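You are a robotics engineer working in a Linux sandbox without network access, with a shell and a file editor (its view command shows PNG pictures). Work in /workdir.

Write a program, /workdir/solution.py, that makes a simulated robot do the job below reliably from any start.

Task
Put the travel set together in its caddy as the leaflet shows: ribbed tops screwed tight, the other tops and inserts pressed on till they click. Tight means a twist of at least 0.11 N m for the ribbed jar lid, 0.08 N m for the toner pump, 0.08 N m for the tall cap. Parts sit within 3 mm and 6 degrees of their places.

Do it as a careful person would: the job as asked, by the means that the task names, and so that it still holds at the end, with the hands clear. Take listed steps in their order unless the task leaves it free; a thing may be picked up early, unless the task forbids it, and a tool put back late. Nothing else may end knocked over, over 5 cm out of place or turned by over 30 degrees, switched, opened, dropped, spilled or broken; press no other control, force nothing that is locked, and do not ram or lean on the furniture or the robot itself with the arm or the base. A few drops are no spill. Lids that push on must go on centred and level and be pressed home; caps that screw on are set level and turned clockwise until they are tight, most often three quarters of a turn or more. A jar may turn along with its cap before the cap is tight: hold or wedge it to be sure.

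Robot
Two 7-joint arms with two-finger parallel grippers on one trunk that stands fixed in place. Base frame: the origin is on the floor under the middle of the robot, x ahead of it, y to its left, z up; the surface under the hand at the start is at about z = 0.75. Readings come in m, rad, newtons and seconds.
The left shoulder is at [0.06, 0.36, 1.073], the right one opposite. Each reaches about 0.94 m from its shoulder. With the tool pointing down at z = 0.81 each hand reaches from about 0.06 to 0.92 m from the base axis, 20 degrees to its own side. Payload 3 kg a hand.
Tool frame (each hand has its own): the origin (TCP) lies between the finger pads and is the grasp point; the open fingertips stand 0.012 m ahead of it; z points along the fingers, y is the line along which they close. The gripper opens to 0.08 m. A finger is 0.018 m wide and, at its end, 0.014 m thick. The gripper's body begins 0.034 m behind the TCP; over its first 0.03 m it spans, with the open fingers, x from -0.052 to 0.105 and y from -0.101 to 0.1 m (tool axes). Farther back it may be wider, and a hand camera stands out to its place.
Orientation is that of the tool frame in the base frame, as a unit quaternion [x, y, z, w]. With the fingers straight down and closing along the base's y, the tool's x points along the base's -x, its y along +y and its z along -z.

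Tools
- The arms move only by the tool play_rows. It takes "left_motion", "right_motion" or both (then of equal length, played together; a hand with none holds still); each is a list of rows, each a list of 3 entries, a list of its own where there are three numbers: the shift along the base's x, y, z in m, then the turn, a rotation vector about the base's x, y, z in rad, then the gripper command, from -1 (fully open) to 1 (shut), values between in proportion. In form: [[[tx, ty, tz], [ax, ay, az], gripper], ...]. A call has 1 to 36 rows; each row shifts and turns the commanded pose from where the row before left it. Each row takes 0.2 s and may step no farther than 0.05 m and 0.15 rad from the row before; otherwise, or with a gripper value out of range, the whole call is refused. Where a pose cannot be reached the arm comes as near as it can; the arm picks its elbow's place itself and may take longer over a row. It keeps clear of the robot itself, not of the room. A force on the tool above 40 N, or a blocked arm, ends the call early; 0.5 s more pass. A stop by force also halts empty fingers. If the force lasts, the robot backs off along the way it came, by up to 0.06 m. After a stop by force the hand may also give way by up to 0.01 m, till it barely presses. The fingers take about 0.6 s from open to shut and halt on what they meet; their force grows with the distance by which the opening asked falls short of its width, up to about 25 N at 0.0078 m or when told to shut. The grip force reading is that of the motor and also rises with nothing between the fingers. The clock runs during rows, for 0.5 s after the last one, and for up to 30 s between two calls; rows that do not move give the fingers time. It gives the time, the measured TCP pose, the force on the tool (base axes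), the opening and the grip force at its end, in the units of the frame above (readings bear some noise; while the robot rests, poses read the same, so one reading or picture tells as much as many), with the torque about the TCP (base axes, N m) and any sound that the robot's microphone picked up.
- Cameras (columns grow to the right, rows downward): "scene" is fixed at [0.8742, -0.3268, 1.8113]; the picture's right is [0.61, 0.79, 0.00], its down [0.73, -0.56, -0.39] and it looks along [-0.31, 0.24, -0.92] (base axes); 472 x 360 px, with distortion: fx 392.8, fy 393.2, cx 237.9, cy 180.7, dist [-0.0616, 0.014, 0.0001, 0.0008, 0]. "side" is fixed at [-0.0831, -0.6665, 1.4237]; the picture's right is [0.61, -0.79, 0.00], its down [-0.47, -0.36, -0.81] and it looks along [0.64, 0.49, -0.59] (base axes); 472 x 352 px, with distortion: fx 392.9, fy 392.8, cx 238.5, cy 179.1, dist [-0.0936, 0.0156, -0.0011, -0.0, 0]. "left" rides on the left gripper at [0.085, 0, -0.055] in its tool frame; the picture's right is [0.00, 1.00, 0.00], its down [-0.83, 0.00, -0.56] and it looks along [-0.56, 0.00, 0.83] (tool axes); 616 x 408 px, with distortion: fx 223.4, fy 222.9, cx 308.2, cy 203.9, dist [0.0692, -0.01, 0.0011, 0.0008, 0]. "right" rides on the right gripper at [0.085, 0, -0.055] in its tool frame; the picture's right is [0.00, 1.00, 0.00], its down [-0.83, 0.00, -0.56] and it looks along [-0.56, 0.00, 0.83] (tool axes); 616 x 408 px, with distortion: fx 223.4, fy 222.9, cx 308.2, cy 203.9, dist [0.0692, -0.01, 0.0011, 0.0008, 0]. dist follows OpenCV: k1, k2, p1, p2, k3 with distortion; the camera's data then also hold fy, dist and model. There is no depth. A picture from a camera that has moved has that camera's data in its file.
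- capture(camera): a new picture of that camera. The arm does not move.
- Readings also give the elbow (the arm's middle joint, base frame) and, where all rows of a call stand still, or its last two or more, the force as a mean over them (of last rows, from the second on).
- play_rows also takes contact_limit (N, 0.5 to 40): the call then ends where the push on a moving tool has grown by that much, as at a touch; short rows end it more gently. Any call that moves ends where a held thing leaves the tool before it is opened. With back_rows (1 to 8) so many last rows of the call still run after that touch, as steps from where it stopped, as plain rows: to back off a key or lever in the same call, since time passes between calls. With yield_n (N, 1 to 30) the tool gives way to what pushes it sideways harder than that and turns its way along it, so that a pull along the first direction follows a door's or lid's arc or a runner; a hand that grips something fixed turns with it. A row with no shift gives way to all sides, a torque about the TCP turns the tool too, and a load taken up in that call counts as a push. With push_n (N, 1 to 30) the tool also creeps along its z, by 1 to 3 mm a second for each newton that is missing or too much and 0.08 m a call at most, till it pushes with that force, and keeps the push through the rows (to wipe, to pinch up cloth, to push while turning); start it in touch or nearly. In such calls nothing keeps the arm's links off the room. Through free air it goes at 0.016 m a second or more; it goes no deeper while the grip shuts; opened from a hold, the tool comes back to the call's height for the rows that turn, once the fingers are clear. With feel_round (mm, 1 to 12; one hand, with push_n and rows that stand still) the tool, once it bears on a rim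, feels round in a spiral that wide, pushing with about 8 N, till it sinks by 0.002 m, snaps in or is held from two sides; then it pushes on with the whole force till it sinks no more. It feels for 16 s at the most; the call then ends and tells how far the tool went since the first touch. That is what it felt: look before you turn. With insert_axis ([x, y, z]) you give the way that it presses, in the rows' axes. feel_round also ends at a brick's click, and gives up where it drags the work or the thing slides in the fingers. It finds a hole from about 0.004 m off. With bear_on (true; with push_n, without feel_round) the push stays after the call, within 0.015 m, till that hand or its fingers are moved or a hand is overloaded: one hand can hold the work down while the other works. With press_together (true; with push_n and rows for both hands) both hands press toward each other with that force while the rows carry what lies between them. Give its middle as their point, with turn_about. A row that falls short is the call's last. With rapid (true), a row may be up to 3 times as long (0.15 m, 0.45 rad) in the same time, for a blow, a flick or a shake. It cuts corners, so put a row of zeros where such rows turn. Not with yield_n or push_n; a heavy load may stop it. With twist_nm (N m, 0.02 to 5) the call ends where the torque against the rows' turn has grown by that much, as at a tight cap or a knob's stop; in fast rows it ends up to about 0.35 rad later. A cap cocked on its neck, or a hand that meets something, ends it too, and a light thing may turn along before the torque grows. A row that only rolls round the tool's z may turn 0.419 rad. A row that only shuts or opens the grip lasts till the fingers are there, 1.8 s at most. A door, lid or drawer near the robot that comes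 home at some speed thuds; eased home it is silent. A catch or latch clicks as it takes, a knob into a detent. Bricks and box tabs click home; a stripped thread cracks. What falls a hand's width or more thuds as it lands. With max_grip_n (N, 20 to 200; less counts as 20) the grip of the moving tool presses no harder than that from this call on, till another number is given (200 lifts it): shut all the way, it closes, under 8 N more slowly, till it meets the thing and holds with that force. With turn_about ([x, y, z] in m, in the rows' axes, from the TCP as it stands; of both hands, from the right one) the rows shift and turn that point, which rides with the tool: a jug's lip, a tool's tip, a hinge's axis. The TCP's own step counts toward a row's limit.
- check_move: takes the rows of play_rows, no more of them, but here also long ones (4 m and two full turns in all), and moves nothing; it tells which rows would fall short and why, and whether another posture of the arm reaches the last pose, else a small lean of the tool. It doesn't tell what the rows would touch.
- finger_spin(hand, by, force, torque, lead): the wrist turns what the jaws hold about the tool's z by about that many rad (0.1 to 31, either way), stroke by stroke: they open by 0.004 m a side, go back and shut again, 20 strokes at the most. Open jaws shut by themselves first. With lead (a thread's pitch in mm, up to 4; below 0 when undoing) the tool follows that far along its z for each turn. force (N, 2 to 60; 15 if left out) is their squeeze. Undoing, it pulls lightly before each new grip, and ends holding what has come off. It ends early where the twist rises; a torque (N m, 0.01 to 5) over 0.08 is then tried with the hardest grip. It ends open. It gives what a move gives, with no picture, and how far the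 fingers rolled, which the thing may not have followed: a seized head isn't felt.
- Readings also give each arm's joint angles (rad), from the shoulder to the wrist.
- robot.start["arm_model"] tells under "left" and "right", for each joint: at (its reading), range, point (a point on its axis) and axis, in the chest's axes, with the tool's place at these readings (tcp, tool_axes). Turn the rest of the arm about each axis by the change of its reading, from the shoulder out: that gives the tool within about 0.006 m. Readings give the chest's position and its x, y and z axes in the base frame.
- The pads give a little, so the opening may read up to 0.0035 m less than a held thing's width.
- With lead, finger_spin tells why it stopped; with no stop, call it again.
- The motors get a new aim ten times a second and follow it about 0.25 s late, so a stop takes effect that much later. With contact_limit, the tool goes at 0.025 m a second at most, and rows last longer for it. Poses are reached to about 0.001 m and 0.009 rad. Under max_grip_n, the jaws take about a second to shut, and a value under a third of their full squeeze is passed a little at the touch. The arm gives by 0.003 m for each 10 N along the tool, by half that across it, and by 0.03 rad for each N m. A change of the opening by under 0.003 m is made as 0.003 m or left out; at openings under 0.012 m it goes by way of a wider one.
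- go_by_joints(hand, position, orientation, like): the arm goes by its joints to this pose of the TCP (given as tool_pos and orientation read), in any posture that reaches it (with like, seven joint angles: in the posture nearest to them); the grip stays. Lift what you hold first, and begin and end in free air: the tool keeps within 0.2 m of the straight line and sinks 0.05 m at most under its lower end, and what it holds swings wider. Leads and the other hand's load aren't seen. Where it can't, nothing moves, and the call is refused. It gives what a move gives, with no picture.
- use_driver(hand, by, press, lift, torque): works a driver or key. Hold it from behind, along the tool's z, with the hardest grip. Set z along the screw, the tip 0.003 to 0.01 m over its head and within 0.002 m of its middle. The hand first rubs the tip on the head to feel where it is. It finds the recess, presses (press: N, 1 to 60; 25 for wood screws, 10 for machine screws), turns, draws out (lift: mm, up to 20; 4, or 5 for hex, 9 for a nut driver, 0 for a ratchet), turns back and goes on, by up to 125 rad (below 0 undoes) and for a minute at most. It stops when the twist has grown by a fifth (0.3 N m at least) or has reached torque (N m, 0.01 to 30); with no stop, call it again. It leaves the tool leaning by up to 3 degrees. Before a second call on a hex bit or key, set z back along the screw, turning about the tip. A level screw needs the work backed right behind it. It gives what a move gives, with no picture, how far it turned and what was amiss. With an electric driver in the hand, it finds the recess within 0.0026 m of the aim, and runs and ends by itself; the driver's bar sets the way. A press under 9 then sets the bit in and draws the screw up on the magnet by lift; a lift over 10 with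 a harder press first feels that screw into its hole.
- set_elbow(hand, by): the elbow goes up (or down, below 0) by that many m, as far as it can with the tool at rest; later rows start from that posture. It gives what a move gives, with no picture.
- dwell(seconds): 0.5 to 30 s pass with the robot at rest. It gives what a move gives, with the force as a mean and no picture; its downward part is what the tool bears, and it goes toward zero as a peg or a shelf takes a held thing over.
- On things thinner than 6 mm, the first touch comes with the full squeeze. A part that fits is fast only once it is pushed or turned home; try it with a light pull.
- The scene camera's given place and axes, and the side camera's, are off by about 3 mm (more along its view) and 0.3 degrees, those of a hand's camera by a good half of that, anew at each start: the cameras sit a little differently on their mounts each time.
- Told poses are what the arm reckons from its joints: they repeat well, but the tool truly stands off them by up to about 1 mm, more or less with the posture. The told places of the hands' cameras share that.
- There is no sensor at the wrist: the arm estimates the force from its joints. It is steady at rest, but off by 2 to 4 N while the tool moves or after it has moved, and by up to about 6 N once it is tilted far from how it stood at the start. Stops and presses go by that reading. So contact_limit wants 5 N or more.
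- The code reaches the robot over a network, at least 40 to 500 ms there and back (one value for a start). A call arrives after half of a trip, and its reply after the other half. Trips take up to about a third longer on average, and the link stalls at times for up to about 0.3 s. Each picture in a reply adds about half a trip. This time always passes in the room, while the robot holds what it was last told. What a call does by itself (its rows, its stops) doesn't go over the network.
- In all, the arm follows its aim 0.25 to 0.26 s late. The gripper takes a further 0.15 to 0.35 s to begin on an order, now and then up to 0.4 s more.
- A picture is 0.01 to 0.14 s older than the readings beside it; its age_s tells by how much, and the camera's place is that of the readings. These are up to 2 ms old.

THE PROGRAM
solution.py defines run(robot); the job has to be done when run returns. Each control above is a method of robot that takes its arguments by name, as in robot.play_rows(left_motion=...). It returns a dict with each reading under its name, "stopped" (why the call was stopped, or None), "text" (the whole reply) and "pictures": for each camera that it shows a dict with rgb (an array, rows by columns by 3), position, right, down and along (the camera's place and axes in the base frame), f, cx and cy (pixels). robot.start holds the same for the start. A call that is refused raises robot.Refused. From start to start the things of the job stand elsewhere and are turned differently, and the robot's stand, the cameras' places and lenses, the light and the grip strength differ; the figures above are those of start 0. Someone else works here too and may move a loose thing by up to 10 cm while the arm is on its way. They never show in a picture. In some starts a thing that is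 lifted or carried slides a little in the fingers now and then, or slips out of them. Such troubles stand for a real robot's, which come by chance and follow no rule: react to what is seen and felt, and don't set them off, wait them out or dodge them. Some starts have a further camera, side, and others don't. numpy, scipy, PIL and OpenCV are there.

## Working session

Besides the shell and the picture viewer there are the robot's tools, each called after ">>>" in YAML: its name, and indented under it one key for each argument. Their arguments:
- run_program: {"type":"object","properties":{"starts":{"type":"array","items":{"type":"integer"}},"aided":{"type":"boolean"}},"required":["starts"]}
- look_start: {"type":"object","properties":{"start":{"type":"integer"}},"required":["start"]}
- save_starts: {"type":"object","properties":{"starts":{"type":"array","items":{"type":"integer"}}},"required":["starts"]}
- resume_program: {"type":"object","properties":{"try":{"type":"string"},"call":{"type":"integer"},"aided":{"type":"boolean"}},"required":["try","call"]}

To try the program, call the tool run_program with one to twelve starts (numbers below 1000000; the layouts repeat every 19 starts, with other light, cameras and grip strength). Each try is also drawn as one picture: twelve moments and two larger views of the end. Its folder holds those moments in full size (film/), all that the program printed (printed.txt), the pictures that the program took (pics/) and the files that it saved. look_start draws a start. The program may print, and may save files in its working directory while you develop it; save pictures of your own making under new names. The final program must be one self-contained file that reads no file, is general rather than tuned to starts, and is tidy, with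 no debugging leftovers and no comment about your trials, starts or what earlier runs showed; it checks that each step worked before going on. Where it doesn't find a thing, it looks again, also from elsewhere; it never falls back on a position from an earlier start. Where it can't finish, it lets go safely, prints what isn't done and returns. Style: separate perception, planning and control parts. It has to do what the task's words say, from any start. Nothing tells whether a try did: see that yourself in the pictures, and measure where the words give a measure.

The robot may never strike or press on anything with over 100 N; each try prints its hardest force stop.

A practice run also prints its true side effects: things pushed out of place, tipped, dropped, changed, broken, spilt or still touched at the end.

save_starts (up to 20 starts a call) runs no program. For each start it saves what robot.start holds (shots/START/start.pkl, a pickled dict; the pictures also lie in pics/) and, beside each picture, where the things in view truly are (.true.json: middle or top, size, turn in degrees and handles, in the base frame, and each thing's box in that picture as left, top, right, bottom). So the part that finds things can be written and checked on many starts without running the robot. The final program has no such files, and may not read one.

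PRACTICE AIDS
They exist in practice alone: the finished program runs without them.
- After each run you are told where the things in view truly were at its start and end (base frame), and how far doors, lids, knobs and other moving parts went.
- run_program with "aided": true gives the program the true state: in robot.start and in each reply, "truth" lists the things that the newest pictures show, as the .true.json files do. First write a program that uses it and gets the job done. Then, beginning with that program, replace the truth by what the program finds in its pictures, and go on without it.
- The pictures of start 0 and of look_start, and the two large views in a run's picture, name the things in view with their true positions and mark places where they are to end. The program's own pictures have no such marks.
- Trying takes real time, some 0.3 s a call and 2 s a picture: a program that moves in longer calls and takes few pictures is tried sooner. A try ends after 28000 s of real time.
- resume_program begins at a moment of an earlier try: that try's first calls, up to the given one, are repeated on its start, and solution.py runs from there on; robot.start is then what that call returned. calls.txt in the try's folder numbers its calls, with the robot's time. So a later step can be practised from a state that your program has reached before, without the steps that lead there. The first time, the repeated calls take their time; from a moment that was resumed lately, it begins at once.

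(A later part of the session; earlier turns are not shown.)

```bash
cd /workdir && ls -la . src && wc -l src/*.py
```

```text
.:
total 140
drwxr-xr-x  8 agent agent  4096 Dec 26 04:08 .
drwxr-xr-x 22 root  root   4096 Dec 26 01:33 ..
-rw-r--r--  1 agent agent  2227 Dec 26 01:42 base.py
-rw-r--r--  1 agent agent  3293 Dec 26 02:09 calib1.py
-rw-r--r--  1 agent agent   224 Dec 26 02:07 data.py
-rw-r--r--  1 agent agent  2427 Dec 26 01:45 dev.py
-rw-r--r--  1 agent agent   488 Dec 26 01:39 e1.py
-rw-r--r--  1 agent agent   957 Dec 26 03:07 e10.py
-rw-r--r--  1 agent agent   671 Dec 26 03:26 e11.py
-rw-r--r--  1 agent agent  1577 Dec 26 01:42 e2.py
-rw-r--r--  1 agent agent  1946 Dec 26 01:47 e3.py
-rw-r--r--  1 agent agent  1680 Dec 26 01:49 e4.py
-rw-r--r--  1 agent agent  3031 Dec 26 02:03 e5.py
-rw-r--r--  1 agent agent  1844 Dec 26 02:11 e6.py
-rw-r--r--  1 agent agent   785 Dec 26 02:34 e7.py
-rw-r--r--  1 agent agent  1698 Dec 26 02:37 e8.py
-rw-r--r--  1 agent agent   869 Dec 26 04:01 e9.py
-rw-r--r--  1 agent agent   886 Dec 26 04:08 lib.py
-rw-r--r--  1 agent agent   187 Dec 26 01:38 lib_truth.py
-rwxr-xr-x  1 agent agent    35 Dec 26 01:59 mk.sh
drwxr-xr-x  2 agent agent  4096 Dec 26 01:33 pics
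drwxr-xr-x 48 agent agent  4096 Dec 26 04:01 runs
drwxr-xr-x 21 agent agent  4096 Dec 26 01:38 shots
-rw-r--r--  1 agent agent 10223 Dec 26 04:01 solution.py
drwxr-xr-x  2 agent agent  4096 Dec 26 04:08 src
drwxr-xr-x  3 agent agent  4096 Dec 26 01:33 start0
-rw-r--r--  1 agent agent   304 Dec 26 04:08 t.py
-rw-r--r--  1 agent agent  1559 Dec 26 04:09 t_pad.py
drwxr-xr-x  2 agent agent  4096 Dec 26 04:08 tmp
-rw-r--r--  1 agent agent   343 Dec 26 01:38 up.py
-rw-r--r--  1 agent agent  2978 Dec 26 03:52 xp.py

src:
total 52
drwxr-xr-x 2 agent agent 4096 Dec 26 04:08 .
drwxr-xr-x 8 agent agent 4096 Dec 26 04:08 ..
-rw-r--r-- 1 agent agent 2875 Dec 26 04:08 a_geometry.py
-rw-r--r-- 1 agent agent 8784 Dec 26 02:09 b1_shapes.py
-rw-r--r-- 1 agent agent 3094 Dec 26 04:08 b2_parts.py
-rw-r--r-- 1 agent agent  668 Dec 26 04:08 b3_gripper.py
-rw-r--r-- 1 agent agent 4249 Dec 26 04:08 c1_camera.py
-rw-r--r-- 1 agent agent 6388 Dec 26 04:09 c2_fit.py
-rw-r--r-- 1 agent agent 3551 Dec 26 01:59 d1_kinematics.py
  108 src/a_geometry.py
  148 src/b1_shapes.py
   50 src/b2_parts.py
   10 src/b3_gripper.py
   87 src/c1_camera.py
  120 src/c2_fit.py
   71 src/d1_kinematics.py
  594 total
```

```bash
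cd /workdir && cat src/a_geometry.py src/b1_shapes.py src/b2_parts.py src/b3_gripper.py
```

```text
"""Puts the travel set together in its caddy.

The file has five parts: geometry, the models of the parts, perception, planning and control.
Poses are 4 x 4 matrices in the base frame. A part's origin is the middle of its foot and its z axis points to its top.
"""
import copy
import itertools
from dataclasses import dataclass, field
from functools import cached_property

import cv2
import numpy as np
from scipy.spatial.transform import Rotation

cv2.setNumThreads(1)

# ======================================================================================================================
# Geometry
# ======================================================================================================================

MM = 1e-3
DEG = np.pi / 180
UP = np.array([0.0, 0.0, 1.0])
HANDS = ("left", "right")


def unit(v):
    v = np.asarray(v, float)
    return v / np.maximum(np.linalg.norm(v, axis=-1, keepdims=True), 1e-12)


def turn(rotvec):
    return Rotation.from_rotvec(rotvec).as_matrix()


def rotvec_of(R):
    return Rotation.from_matrix(R).as_rotvec()


def pose(R=None, p=(0, 0, 0)):
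    T = np.eye(4)
    if R is not None:
        T[:3, :3] = R
    T[:3, 3] = p
    return T


def inverse(T):
    return pose(T[:3, :3].T, -T[:3, :3].T @ T[:3, 3])


def apply(T, points):
    return np.asarray(points, float) @ T[:3, :3].T + T[:3, 3]


def shifted(T, by):
    return pose(T[:3, :3], T[:3, 3] + by)


def raised(T, by):
    return shifted(T, by * UP)


def turned_about(T, rotvec, pivot):
    R = turn(rotvec)
    return pose(R @ T[:3, :3], R @ (T[:3, 3] - pivot) + pivot)


def swing(a, b):
    """The smallest rotation vector that takes direction a to direction b."""
    axis = np.cross(a, b)
    if np.linalg.norm(axis) < 1e-9 and np.dot(a, b) < 0:
        return np.pi * unit(np.cross(a, [0.3, 0.5, 0.8]))
    return unit(axis) * np.arctan2(np.linalg.norm(axis), np.dot(a, b))


def angle_between(a, b):
    return float(np.arccos(np.clip(np.dot(unit(a), unit(b)), -1, 1)))


def heading(v):
    return float(np.arctan2(v[1], v[0]))


def level(angle):
    return np.array([np.cos(angle), np.sin(angle), 0.0])


def wrapped(angle, period=2 * np.pi):
    return (angle + period / 2) % period - period / 2


def pointing_down(yaw=0.0, lean=0.0):
    """Tool axes with the fingers down. At yaw 0 the camera looks away from the robot; lean lowers its gaze."""
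    return turn(yaw * UP) @ turn([0, lean, 0]) @ np.diag([-1.0, 1.0, -1.0])


def blend(A, B, t):
    """The pose a fraction t of the way from A to B."""
    return pose(turn(t * rotvec_of(B[:3, :3] @ A[:3, :3].T)) @ A[:3, :3], A[:3, 3] + t * (B[:3, 3] - A[:3, 3]))


def box_distance(points, low, high):
    """Signed distance of points to an axis-parallel box."""
    d = np.maximum(low - points, points - high)
    return np.linalg.norm(np.maximum(d, 0), axis=-1) + np.minimum(d.max(-1), 0)


# ======================================================================================================================
# Models of the parts
# ======================================================================================================================


class Lathe:
    """A profile of (radius, height) in mm, swept round the z axis, or round a rectangular core for a square body.

    The profile runs from the underside up the outside to the top. A hollow lathe only lends its rims as edges.
    """

    CELL = 0.25 * MM
    BORDER = 6 * MM

    def __init__(self, profile, core=(0, 0), centre=(0, 0), hollow=False):
        self.profile = np.array(profile, float) * MM
        self.core, self.centre, self.hollow = np.array(core) * MM, np.array(centre) * MM, hollow
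        steps = np.diff(self.profile, axis=0)
        self.lengths = np.linalg.norm(steps, axis=1)
        self.normals = unit(np.c_[steps[:, 1], -steps[:, 0]])
        self.radius = self.profile[:, 0].max()
        self._field = None

    def perimeter(self, radius, spacing):
        """Points on the core and outward directions, about evenly spaced round a section of that radius."""
        count = max(3, int(round(np.pi / 2 * radius / spacing)))
        bases, ways = [], []
        for quarter in range(4):
            angles = (quarter + (np.arange(count) + 0.5) / count) * np.pi / 2
            arc = np.c_[np.cos(angles), np.sin(angles)]
            corner, following = self.core * np.sign(arc[0]), self.core * np.sign([-arc[0, 1], arc[0, 0]])
            flat = int(round(np.linalg.norm(following - corner) / spacing))
            bases += [np.tile(corner, (count, 1)), corner + np.outer((np.arange(flat) + 0.5) / max(flat, 1), following - corner)]
            ways += [arc, np.tile(level((quarter + 1) * np.pi / 2)[:2], (flat, 1))]
        return np.vstack(bases) + self.centre, np.vstack(ways)

    def distance(self, points):
        """Signed distance of points to the solid."""
        low = self.profile[:, 1].min() - self.BORDER
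        if self._field is None:
            r, z = np.meshgrid(np.arange(0, self.radius + self.BORDER, self.CELL),
                               np.arange(low, self.profile[:, 1].max() + self.BORDER, self.CELL), indexing="ij")
            outline = (np.vstack([self.profile, self.profile[::-1] * [-1, 1]]) / MM).astype(np.float32)
            inside = [cv2.pointPolygonTest(outline, (a, b), True) for a, b in zip(r.ravel() / MM, z.ravel() / MM)]
            self._field = -MM * np.array(inside, np.float32).reshape(r.shape)
        x = np.maximum(np.abs(points[..., 0] - self.centre[0]) - self.core[0], 0)
        y = np.maximum(np.abs(points[..., 1] - self.centre[1]) - self.core[1], 0)
        i, j = np.sqrt(x * x + y * y) / self.CELL, (points[..., 2] - low) / self.CELL
        ci, cj = np.minimum(i, self._field.shape[0] - 1), np.clip(j, 0, self._field.shape[1] - 1)
        return self._field[(ci + 0.5).astype(int), (cj + 0.5).astype(int)] + np.hypot(i - ci, j - cj) * self.CELL

    def surface(self, spacing):
        """Points on the surface, their normals and the area that each stands for."""
        points, normals, areas = [], [], []
        for a, b, normal, length in zip(self.profile[:-1], self.profile[1:], self.normals, self.lengths):
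            rows = max(1, int(round(length / spacing)))
            for r, z in a + np.outer((np.arange(rows) + 0.5) / rows, b - a):
                bases, ways = self.perimeter(r, spacing)
                points.append(np.c_[bases + r * ways, np.full(len(ways), z)])
                normals.append(np.c_[normal[0] * ways, np.full(len(ways), normal[1])])
                areas.append(np.full(len(ways), (2 * np.pi * r + 4 * self.core.sum()) * length / rows / len(ways)))
        return np.vstack(points), np.vstack(normals), np.concatenate(areas)

    def rims(self, spacing):
        """For the points round each corner of the profile: place, tangent, normals of both faces, convex, sharp."""
        rows = []
        for (r, z), before, after in zip(self.profile[1:-1], self.normals[:-1], self.normals[1:]):
            bases, ways = self.perimeter(r, spacing)
            ones = np.ones(len(ways))
            rows.append(np.c_[bases + r * ways, z * ones, -ways[:, 1], ways[:, 0], 0 * ones,
                              before[0] * ways, before[1] * ones, after[0] * ways, after[1] * ones,
                              (before[0] * after[1] > before[1] * after[0]) * ones, (before @ after < 0.6) * ones])
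        return np.vstack(rows)

    def limbs(self, eye, spacing):
        """Place, tangent and normal of points where the sight from the eye grazes the outer wall."""
        rows = []
        for a, b, (out, up), length in zip(self.profile[:-1], self.profile[1:], self.normals, self.lengths):
            if out < 0.1 or self.hollow:
                continue
            count = max(1, int(round(length / spacing)))
            line = a + np.outer((np.arange(count) + 0.5) / count, b - a)
            for side in (-1, 1):
                base, way = self.centre, None
                for _ in range(3 if self.core.any() else 1):
                    sight = eye[:2] - base
                    cosine = (out * a[0] - up * (eye[2] - a[1])) / (out * np.hypot(*sight) + 1e-9)
                    way = level(heading(sight) + side * np.arccos(cosine))[:2] if abs(cosine) < 1 else None
                    if way is None:
                        break
                    base = self.centre + self.core * np.sign(way)
                if way is not None:
                    rows.append(np.c_[base + line[:, :1] * way, line[:, 1],
                                      np.tile([*(-up * way), out, *(out * way), up], (count, 1))])
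        return rows


class Shape:
    """A body made of lathes."""

    def __init__(self, *lathes, spacing=2.5 * MM):
        self.lathes, self.spacing = lathes, spacing
        self.solids = [lathe for lathe in lathes if not lathe.hollow]
        self.height = max(lathe.profile[:, 1].max() for lathe in self.solids)
        self.half_width = max(lathe.radius + lathe.core.max() for lathe in self.solids)
        self.radius = max(lathe.radius + np.linalg.norm(lathe.core) for lathe in self.solids)
        self.square = self.solids[0].core.any()
        self.middle = np.array([0, 0, self.height / 2])
        self.reach = np.hypot(self.radius, self.height / 2)
        self.rims = np.vstack([lathe.rims(spacing) for lathe in lathes])
        points, normals, areas = map(np.concatenate, zip(*(lathe.surface(1.6 * spacing) for lathe in self.solids)))
        outer = self.distance(points + 0.8 * MM * normals) > 0.3 * MM
        self.points, self.normals, self.areas = points[outer], normals[outer], areas[outer]
        self.cloud = np.vstack([self.rims[self.rims[:, 12] > 0, :3], self.points])

    def distance(self, points):
        return np.min([lathe.distance(points) for lathe in self.solids], axis=0)

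    def hides(self, points, eye, margin=-0.2 * MM, step=1.0 * MM, skip=0.8 * MM):
        """Which points the body hides from the eye (all in its own frame)."""
        ways = unit(eye - points)
        along = ((self.middle - points) * ways).sum(1)
        spare = (self.reach + 2 * MM) ** 2 - ((self.middle - points) ** 2).sum(1) + along ** 2
        half = np.sqrt(np.maximum(spare, 0))
        near = np.flatnonzero((spare > 0) & (along + half > skip))
        hidden = np.zeros(len(points), bool)
        if len(near):
            first = np.maximum(along - half, skip)[near, None]
            fractions = np.linspace(0, 1, int(np.clip(1.5 * self.reach / step, 8, 40))) ** 1.5
            reach = first + ((along + half)[near, None] - first) * fractions
            hidden[near] = (self.distance(points[near, None] + reach[..., None] * ways[near, None]) < margin).any(1)
        return hidden

    def edges(self, eye, clear=False):
        """The edges seen from the eye: places, tangents, outward normals, and which are outlines, not creases."""
        place, tangent, before, after = (self.rims[:, i:i + 3] for i in (0, 3, 6, 9))
        sight = eye - place
        faces_before, faces_after = (before * sight).sum(1) > 0, (after * sight).sum(1) > 0
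        outline = (faces_before != faces_after) & (self.rims[:, 12] > 0)
        crease = (self.rims[:, 13] > 0) & (self.rims[:, 12] > 0) & faces_before & faces_after
        keep = outline | crease
        rows = np.vstack([np.c_[place, tangent, unit(before + after)][keep]]
                         + [limb for lathe in self.lathes for limb in lathe.limbs(eye, self.spacing)])
        is_outline = np.r_[outline[keep], np.ones(len(rows) - keep.sum(), bool)]
        seen = ~self.hides(rows[:, :3], eye)
        return rows[seen, :3], rows[seen, 3:6], rows[seen, 6:], is_outline[seen]




def round_part(*profile):
    return Shape(Lathe(profile))


def cap_profile(radius, height, bore, depth, bevel=0.8, dome=0.0):
    """A cap that is open below, with a bevelled and perhaps domed top."""
    return [(0, depth), (bore, depth), (bore, 0), (radius, 0), (radius, height - dome - bevel),
            (radius - bevel, height - dome), (0.5 * radius, height - 0.25 * dome), (0, height)]


def neck(foot, top, radius, bore, floor):
    return Lathe([(0, foot), (radius, foot), (radius, top), (bore, top), (bore, floor), (0, floor)])


def square_body(half, corner, height, shoulder):
    return Lathe([(0, 0), (corner, 0), (corner, height - shoulder), (corner - shoulder, height), (0, height)],
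                 core=(half - corner, half - corner))


WELL_FLOOR = 6 * MM
WELLS = {"toner bottle": (-68, 34, 9.0, 9.75), "roller bottle": (0, 34, 18.3, 0), "talc shaker": (68, 34, 19.75, 0),
         "square jar": (-68, -34, 11.5, 13.3), "lip balm": (0, -34, 10.75, 0), "brush handle": (68, -34, 12.75, 0)}

SHAPES = {
    "caddy": Shape(Lathe([(0, 0), (4, 0), (4, 24), (0, 24)], core=(101, 64)),
                   *(Lathe([(r + 3, 24), (r, 24), (r, 6)], (c, c), (x, y), hollow=True) for x, y, r, c in WELLS.values()),
                   spacing=4 * MM),
    "brush handle": round_part((0, 0), (12, 0), (12, 46), (10, 48), (2.7, 48), (2.7, 54), (0, 54)),
    "lip balm": round_part((0, 0), (10, 0), (10, 32), (7.5, 32), (7.5, 45.5), (6.2, 45.5), (6.2, 50), (0, 50)),
    "square jar": Shape(square_body(24, 11, 30, 1), neck(30, 41, 19.5, 17.5, 30.5)),
    "brush head": round_part((0, 6), (3, 6), (3, 0), (15.7, 0), (15.7, 9), (13.6, 9), (13.6, 13.5), (12, 13.5), (12, 25), (0, 25)),
    "cream refill": round_part((0, 0), (16.5, 0), (16.5, 47), (0, 47)),
    "wide cover": round_part(*cap_profile(16, 23, 14.6, 21.5)),
    "balm cap": round_part(*cap_profile(10.5, 23, 8.5, 21)),
    "jar lid": round_part(*cap_profile(24, 23, 21, 20, 1, 2)),
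    "talc shaker": round_part((0, 0), (19, 0), (19, 56), (17, 58), (15, 58), (15, 66), (13.3, 66), (13.3, 30), (0, 30)),
    "roller bottle": round_part((0, 0), (17.5, 0), (17.5, 52), (15, 55), (13, 55), (13, 65), (11, 65), (11, 30), (0, 30)),
    "toner bottle": Shape(square_body(18, 8, 72, 3), neck(72, 84, 9.5, 7.3, 72.5)),
    "sifter": round_part((0, 0), (12.8, 0), (12.8, 6), (15.5, 6), (15.5, 16), (0, 16)),
    "ball holder": round_part((0, 0), (10.3, 0), (10.3, 7.5), (13, 7.5), (13, 20.5), (10.3, 20.5), (10.3, 10), (0, 10)),
    "toner pump": round_part((0, 0), (2, 0), (2, 42), (4.7, 47), (4.7, 66), (11, 66), (11, 57), (13.5, 57), (13.5, 74),
                             (11, 74), (11, 79), (2.5, 79), (2.5, 89), (0, 89)),
    "talc cap": round_part(*cap_profile(18.6, 23, 16.3, 20, 1, 1.5)),
    "roller ball": round_part(*((10 * np.sin(a), 10 - 10 * np.cos(a)) for a in np.linspace(0, np.pi, 15))),
    "pump button": round_part((0, 9), (2.7, 9), (2.7, 0), (8.75, 0), (8.75, 14), (0, 14)),
    "tall cap": round_part(*cap_profile(17.5, 37, 15, 33, 1, 2)),
    "narrow cover": round_part(*cap_profile(13.3, 25, 12.1, 23.8)),
}


def gripper_boxes(opening):
    """Lower and upper corners of boxes that make up a gripper, in its tool frame; the two fingertips come first."""
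    half = opening / MM / 2
    finger = [(-9, half, -7, 9, half + 14, 12), (-10, half + 7, -20, 10, half + 22, -7), (-11, half + 3, -34, 11, half + 27, -20)]
    boxes = [box for x0, y0, z0, x1, y1, z1 in finger for box in ((x0, y0, z0, x1, y1, z1), (x0, -y1, z0, x1, -y0, z1))]
    boxes += [(-21, -101, -105, 21, 101, -34), (-32, -32, -107, 32, 32, -60), (-52, -17, -80, -21, 17, -43),
              (75, -16, -82, 110, 16, -48), (30, -16, -100, 100, 16, -72)]
    return np.array(boxes, float).reshape(-1, 2, 3) * MM
```

```bash
cd /workdir && cat src/c1_camera.py src/c2_fit.py src/d1_kinematics.py
```

```text
# ======================================================================================================================
# Perception
# ======================================================================================================================

CAMERA_MOUNT = pose(turn([0, -0.5972, 0]) @ turn([0, 0, np.pi / 2]), [0.085, 0, -0.055])


class View:
    """One picture of a hand's camera, with the pose of the tool when it was taken."""

    def __init__(self, picture, hand, opening, mount=CAMERA_MOUNT):
        self.rgb = picture["rgb"]
        self.hand, self.opening = hand, opening
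        u, _, v = np.linalg.svd(np.array([picture["right"], picture["down"], picture["along"]], float).T)
        self.tool = pose(u @ v, picture["position"]) @ inverse(CAMERA_MOUNT)
        self.mount = mount
        self.focal = np.array([picture["f"], picture.get("fy", picture["f"])])
        self.centre = np.array([picture["cx"], picture["cy"]])
        self.distortion = np.array(picture.get("dist", np.zeros(5)), float)
        self.gain = np.ones(3, np.float32)

    @cached_property
    def image(self):
        return self.rgb.astype(np.float32)

    @property
    def camera(self):
        return self.tool @ self.mount

    @property
    def eye(self):
        return self.camera[:3, 3]

    def pixels(self, local):
        """Pixels of points given in the camera's frame; points far outside the view come out far outside, too."""
        depth = np.maximum(local[..., 2], 1e-3)
        x, y = local[..., 0] / depth, local[..., 1] / depth
        k1, k2, p1, p2, k3 = self.distortion
        r2 = np.minimum(x * x + y * y, 3.0)
        radial = 1 + r2 * (k1 + r2 * (k2 + r2 * k3))
        bent = [x * radial + 2 * p1 * x * y + p2 * (r2 + 2 * x * x), y * radial + p1 * (r2 + 2 * y * y) + 2 * p2 * x * y]
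        return np.clip(np.stack(bent, -1) * self.focal + self.centre, -3e3, 3e3)

    def project(self, points):
        return self.pixels(apply(inverse(self.camera), points))

    def rays(self, pixels):
        matrix = np.array([[self.focal[0], 0, self.centre[0]], [0, self.focal[1], self.centre[1]], [0, 0, 1]])
        flat = cv2.undistortPointsIter(np.asarray(pixels, float).reshape(-1, 1, 2), matrix, self.distortion, None, None,
                                       (cv2.TERM_CRITERIA_COUNT, 20, 0)).reshape(-1, 2)
        return unit(np.c_[flat, np.ones(len(flat))] @ self.camera[:3, :3].T)

    def framed(self, pixels, border=3):
        rows, columns = self.rgb.shape[:2]
        u, v = pixels[..., 0], pixels[..., 1]
        return (u > border) & (u < columns - border) & (v > border + 3) & (v < rows - border)


def sample(image, pixels):
    """The image's values at the pixels, interpolated."""
    flat = pixels.reshape(-1, 2).astype(np.float32)
    spare = -len(flat) % 256
    grid = np.vstack([flat, np.zeros((spare + 256 * (len(flat) == 0), 2), np.float32)]).reshape(-1, 256, 2)
    values = cv2.remap(image, grid, None, cv2.INTER_LINEAR, borderMode=cv2.BORDER_REPLICATE)
    return values.reshape((-1,) + image.shape[2:])[:len(flat)].reshape(pixels.shape[:-1] + image.shape[2:])


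def edge_profiles(image, pixels, normals, reach):
    """Offsets along the normals, the pixels there, and the relative contrast of an edge at each."""
    offsets = np.arange(-reach - 1, reach + 1.01, 0.5)
    lines = pixels[:, None] + offsets[:, None] * normals[:, None]
    aside = (normals[:, ::-1] * [1, -1])[:, None]
    values = (sample(image, lines - aside) + sample(image, lines) + sample(image, lines + aside)) / 3
    slope = values[:, 4:] + values[:, 3:-1] - values[:, 1:-3] - values[:, :-4]
    scale = values.mean(1, keepdims=True)
    scale = 0.5 * scale + 0.5 * scale.mean(2, keepdims=True) + 12
    return offsets[2:-2], lines[:, 2:-2], np.sqrt(((slope / scale) ** 2).mean(2)) / 3


def edge_peaks(offsets, contrast):
    """The contrast where it has a local peak (else 0), and the peaks' offsets to a fraction of a pixel."""
    left, middle, right = contrast[:, :-2], contrast[:, 1:-1], contrast[:, 2:]
    peak = (middle >= left) & (middle > right)
    shift = 0.25 * (right - left) / np.maximum(2 * middle - left - right, 1e-6)
    return np.where(peak, middle, 0), offsets[1:-1] + np.where(peak, shift, 0)




@dataclass
class Fit:
    """A fitted pose, the share of the expected edges that were found there, and the number of edge points in view."""

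    pose: np.ndarray
    support: float = 0.0
    points: int = 0
    spread: np.ndarray = None


def behind_fingers(view, points, margin=1.5 * MM):
    """Which points the view's own gripper hides."""
    to_tool = inverse(view.tool)
    eye, local = view.mount[:3, 3], apply(to_tool, points)
    boxes = gripper_boxes(view.opening)[:7] + margin * np.array([-1, 1])[:, None]
    with np.errstate(divide="ignore", invalid="ignore"):
        crossings = (boxes[None] - eye) / (local - eye)[:, None, None]
    enter, leave = crossings.min(2).max(2), crossings.max(2).min(2)
    return ((enter < leave) & (leave > 0) & (enter < 1)).any(1)


def in_sight(view, points, others=(), margin=1.0 * MM):
    """Which points are in the picture and hidden neither by the gripper nor by the other (shape, pose) pairs."""
    seen = view.framed(view.project(points)) & ~behind_fingers(view, points)
    if seen.any():
        middle = points[seen].mean(0)
        size, way = np.linalg.norm(points[seen] - middle, axis=1).max(), view.eye - middle
        for shape, T in others:
            offset = apply(T, shape.middle) - middle
            if np.linalg.norm(offset - np.clip(offset @ way / (way @ way), 0, 1) * way) < size + shape.reach:
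                back = inverse(T)
                seen[seen] = ~shape.hides(apply(back, points[seen]), apply(back, view.eye), margin, skip=2 * margin + MM)
    return seen


def visible_edges(shape, T, view, others):
    places, tangents, _, outline = shape.edges(apply(inverse(T), view.eye))
    seen = in_sight(view, apply(T, places), others) if others is not None else slice(None)
    return places[seen], tangents[seen], outline[seen]


def match_edges(view, points, tangents, reach):
    """For points on edges of a model: how far off the picture's edge is, its contrast, and how the distance changes
    as the points move (pixels per m), with the length in pixels that each point stands for."""
    pixels = view.project(points)
    slopes = (view.project(points[:, None] + 1e-4 * np.eye(3)) - pixels[:, None]) / 1e-4
    along = np.einsum("ni,nij->nj", tangents, slopes)
    across = unit(along)[:, ::-1] * [1, -1]
    offsets, _, contrast = edge_profiles(view.image, pixels, across, reach)
    peaks, at = edge_peaks(offsets, contrast)
    best = (np.minimum(peaks, 0.25) * np.exp(-(at / reach) ** 2)).argmax(1)[:, None]
    gap, contrast = np.take_along_axis(at, best, 1)[:, 0], np.take_along_axis(peaks, best, 1)[:, 0]
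    return gap, contrast, np.einsum("nij,nj->ni", slopes, across), np.linalg.norm(along, axis=1)


def stiffness(shift, tilt, axes=np.eye(3)):
    """How firmly a fit is tied to its prior pose, given the expected errors along and about the axes."""
    frame = np.kron(np.eye(2), axes)
    return frame @ np.diag(1 / np.r_[np.ones(3) * shift, np.ones(3) * tilt] ** 2) @ frame.T


def fit_pose(shape, prior, views, tie, others=(), reaches=(6, 4, 3, 2, 2), start=None, pivot=None):
    """Moves a shape until its edges lie on those in the pictures. The tie holds its pivot (its foot) near the prior."""
    T = prior if start is None else start
    pivot = np.zeros(3) if pivot is None else pivot
    for step, reach in enumerate(reaches):
        if step % 3 == 0:
            edges = [(view, *visible_edges(shape, T, view, others)[:2]) for view in views]
            edges = [edge for edge in edges if len(edge[1]) > 5]
            if not edges:
                return Fit(T)
        centre, rows = apply(T, pivot), []
        for view, places, tangents in edges:
            points = apply(T, places)
            gap, contrast, slope, length = match_edges(view, points, tangents @ T[:3, :3].T, reach)
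            rows.append(np.c_[gap, contrast, np.minimum(length * shape.spacing / 4, 1), slope, np.cross(points - centre, slope)])
        rows = np.vstack(rows)
        gap, found, share, J = rows[:, 0], np.clip(rows[:, 1] / 0.05 - 0.3, 0, 1), rows[:, 2], rows[:, 3:]
        error = np.r_[apply(prior, pivot) - centre, rotvec_of(prior[:3, :3] @ T[:3, :3].T)]
        move, scale = np.zeros(6), 0.3 * reach
        for _ in range(4):
            weights = share * found / (1 + ((gap - J @ move) / scale) ** 2) ** 2 / (2 * scale) ** 2
            information = (J.T * weights) @ J + tie
            move = np.linalg.solve(information, (J.T * weights) @ gap + tie @ error)
        T = shifted(turned_about(T, move[3:], centre), move[:3])
    close = np.exp(-0.5 * ((gap - J @ move) / 0.8) ** 2)
    return Fit(T, float((share * found * close).sum() / share.sum()), len(gap), np.sqrt(np.diag(np.linalg.inv(information))))


class PadEdges:
    """The straight edges of the two finger pads that the hand's own camera sees, in the tool frame."""

    spacing = 1.0 * MM
    SIZE = (7.5, -4.0, 10.0, 2.0, 9.5, 9.0)

    def __init__(self, opening):
        side, rear, tip, inner, outer, link = self.SIZE
        lines = [((side, inner, tip), (side, outer, tip)), ((side, outer, tip), (side, outer, rear)),
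                 ((side, link, rear), (-side, link, rear)), ((-side, link, rear), (-side, inner, rear))]
        places, tangents = [], []
        for (a, b), mirror in itertools.product(np.array(lines) * MM + [0, opening / 2, 0], ([1, 1, 1], [1, -1, 1])):
            places.append(np.linspace(a, b, 12)[2:-2] * mirror)
            tangents.append(np.tile(unit(b - a) * mirror, (8, 1)))
        self.places, self.tangents = np.vstack(places), np.vstack(tangents)

    def edges(self, _eye):
        return self.places, self.tangents, None, np.ones(len(self.places), bool)


def find_mount(views):
    """Where a camera truly sits on its gripper, from pictures with equally open fingers; and how well they fit."""
    view = copy.copy(views[0])
    view.image, view.tool, view.mount = np.mean([v.image for v in views], 0), np.eye(4), CAMERA_MOUNT
    tie, pads = stiffness(3 * MM, [0.002, 0.002, 0.004], CAMERA_MOUNT[:3, :3]), PadEdges(view.opening)
    fits = [fit_pose(pads, np.eye(4), [view], tie, None, (7, 5, 4, 3, 2, 2, 1.5), pose(None, shift), view.eye)
            for shift in [np.zeros(3), *(3 * MM * CAMERA_MOUNT[:3, :2].T), *(-3 * MM * CAMERA_MOUNT[:3, :2].T)]]
    best = max(fits, key=lambda fit: fit.support)
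    return inverse(best.pose) @ CAMERA_MOUNT, best.support
class Kinematics:
    """Forward and inverse kinematics of one arm, for many postures at once."""

    REST = np.array([0.0, 0.2, 0.0, 2.0, 0.0, 1.0, -0.785])
    REST_PULL = np.array([0.3, 0.2, 1.0, 0.1, 0.3, 0.1, 0.05])

    def __init__(self, model, chest):
        self.at = np.array(model["at"])
        self.low, self.high = np.array(model["range"]).T
        self.points = apply(chest, model["point"])
        self.axes = unit(np.array(model["axis"]) @ chest[:3, :3].T)
        u, _, v = np.linalg.svd(np.array(model["tool_axes"]).T)
        self.tool = chest @ pose(u @ v, model["tcp"])
        self.skews = np.cross(np.eye(3)[None], self.axes[:, None])

    def forward(self, q):
        """For postures q (n x 7): points on the joints' axes, the axes, the tool's axes and its place."""
        q = np.atleast_2d(q) - self.at
        R, t = np.tile(np.eye(3), (len(q), 1, 1)), np.zeros((len(q), 3))
        points, axes = [], []
        for j, K in enumerate(self.skews):
            points.append(R @ self.points[j] + t)
            axes.append(R @ self.axes[j])
            angle = q[:, j, None, None]
            R = R @ (np.eye(3) + np.sin(angle) * K + (1 - np.cos(angle)) * (K @ K))
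            t = points[-1] - R @ self.points[j]
        return np.stack(points, 1), np.stack(axes, 1), R @ self.tool[:3, :3], R @ self.tool[:3, 3] + t

    def solve(self, goals, seeds, settle=True, rounds=40):
        """Postures near the seeds that reach the goals, and which of them do.

        With settle they also move toward a relaxed posture; without it they change as little as they can, as the
        arm's own controller does.
        """
        q = np.array(np.atleast_2d(seeds), float)
        goals = np.broadcast_to(goals, (len(q), 4, 4))
        for i in range(rounds + 1):
            points, axes, R, p = self.forward(q)
            error = np.c_[goals[:, :3, 3] - p, 0.3 * rotvec_of(goals[:, :3, :3] @ R.transpose(0, 2, 1))]
            size = np.linalg.norm(error, axis=1)
            settling = settle and i < rounds - 6
            if i == rounds or (size.max() < 2e-4 and not settling):
                return q, size < 1e-3
            J = np.concatenate([np.cross(axes, p[:, None] - points), 0.3 * axes], 2).transpose(0, 2, 1)
            damping = (1e-5 + 0.02 * size[:, None, None]) * np.eye(6)
            solver = J.transpose(0, 2, 1) @ np.linalg.inv(J @ J.transpose(0, 2, 1) + damping)
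            free = np.zeros_like(q)
            if settling:
                free = self.REST_PULL * (self.REST - q) * 0.4
                free += 1.5 * (np.maximum(self.low + 0.4 - q, 0) - np.maximum(q - self.high + 0.4, 0))
            step = free + (solver @ (error - (J @ free[..., None])[..., 0])[..., None])[..., 0]
            step /= np.maximum(1, np.abs(step).max(1, keepdims=True) / 0.5)
            q = np.clip(q + step, self.low, self.high)

    def slack(self, q):
        """How far each posture is from its nearest joint limit."""
        return np.minimum(q - self.low, self.high - q).min(-1)

    def postures(self, goal, current):
        """Distinct relaxed postures that reach the goal."""
        seeds = [current]
        for elbow, wrist in itertools.product((-1.0, 0.0, 1.0), (-2.6, -0.8, 1.0)):
            seeds.append([-elbow, -0.3 * abs(elbow), elbow, 2.2, 0.6 * elbow, 1.0, wrist])
        q, reached = self.solve(goal, seeds)
        found = []
        for one in q[reached]:
            if all(np.abs(one - other).max() > 0.3 for other in found):
                found.append(one)
        return found
```

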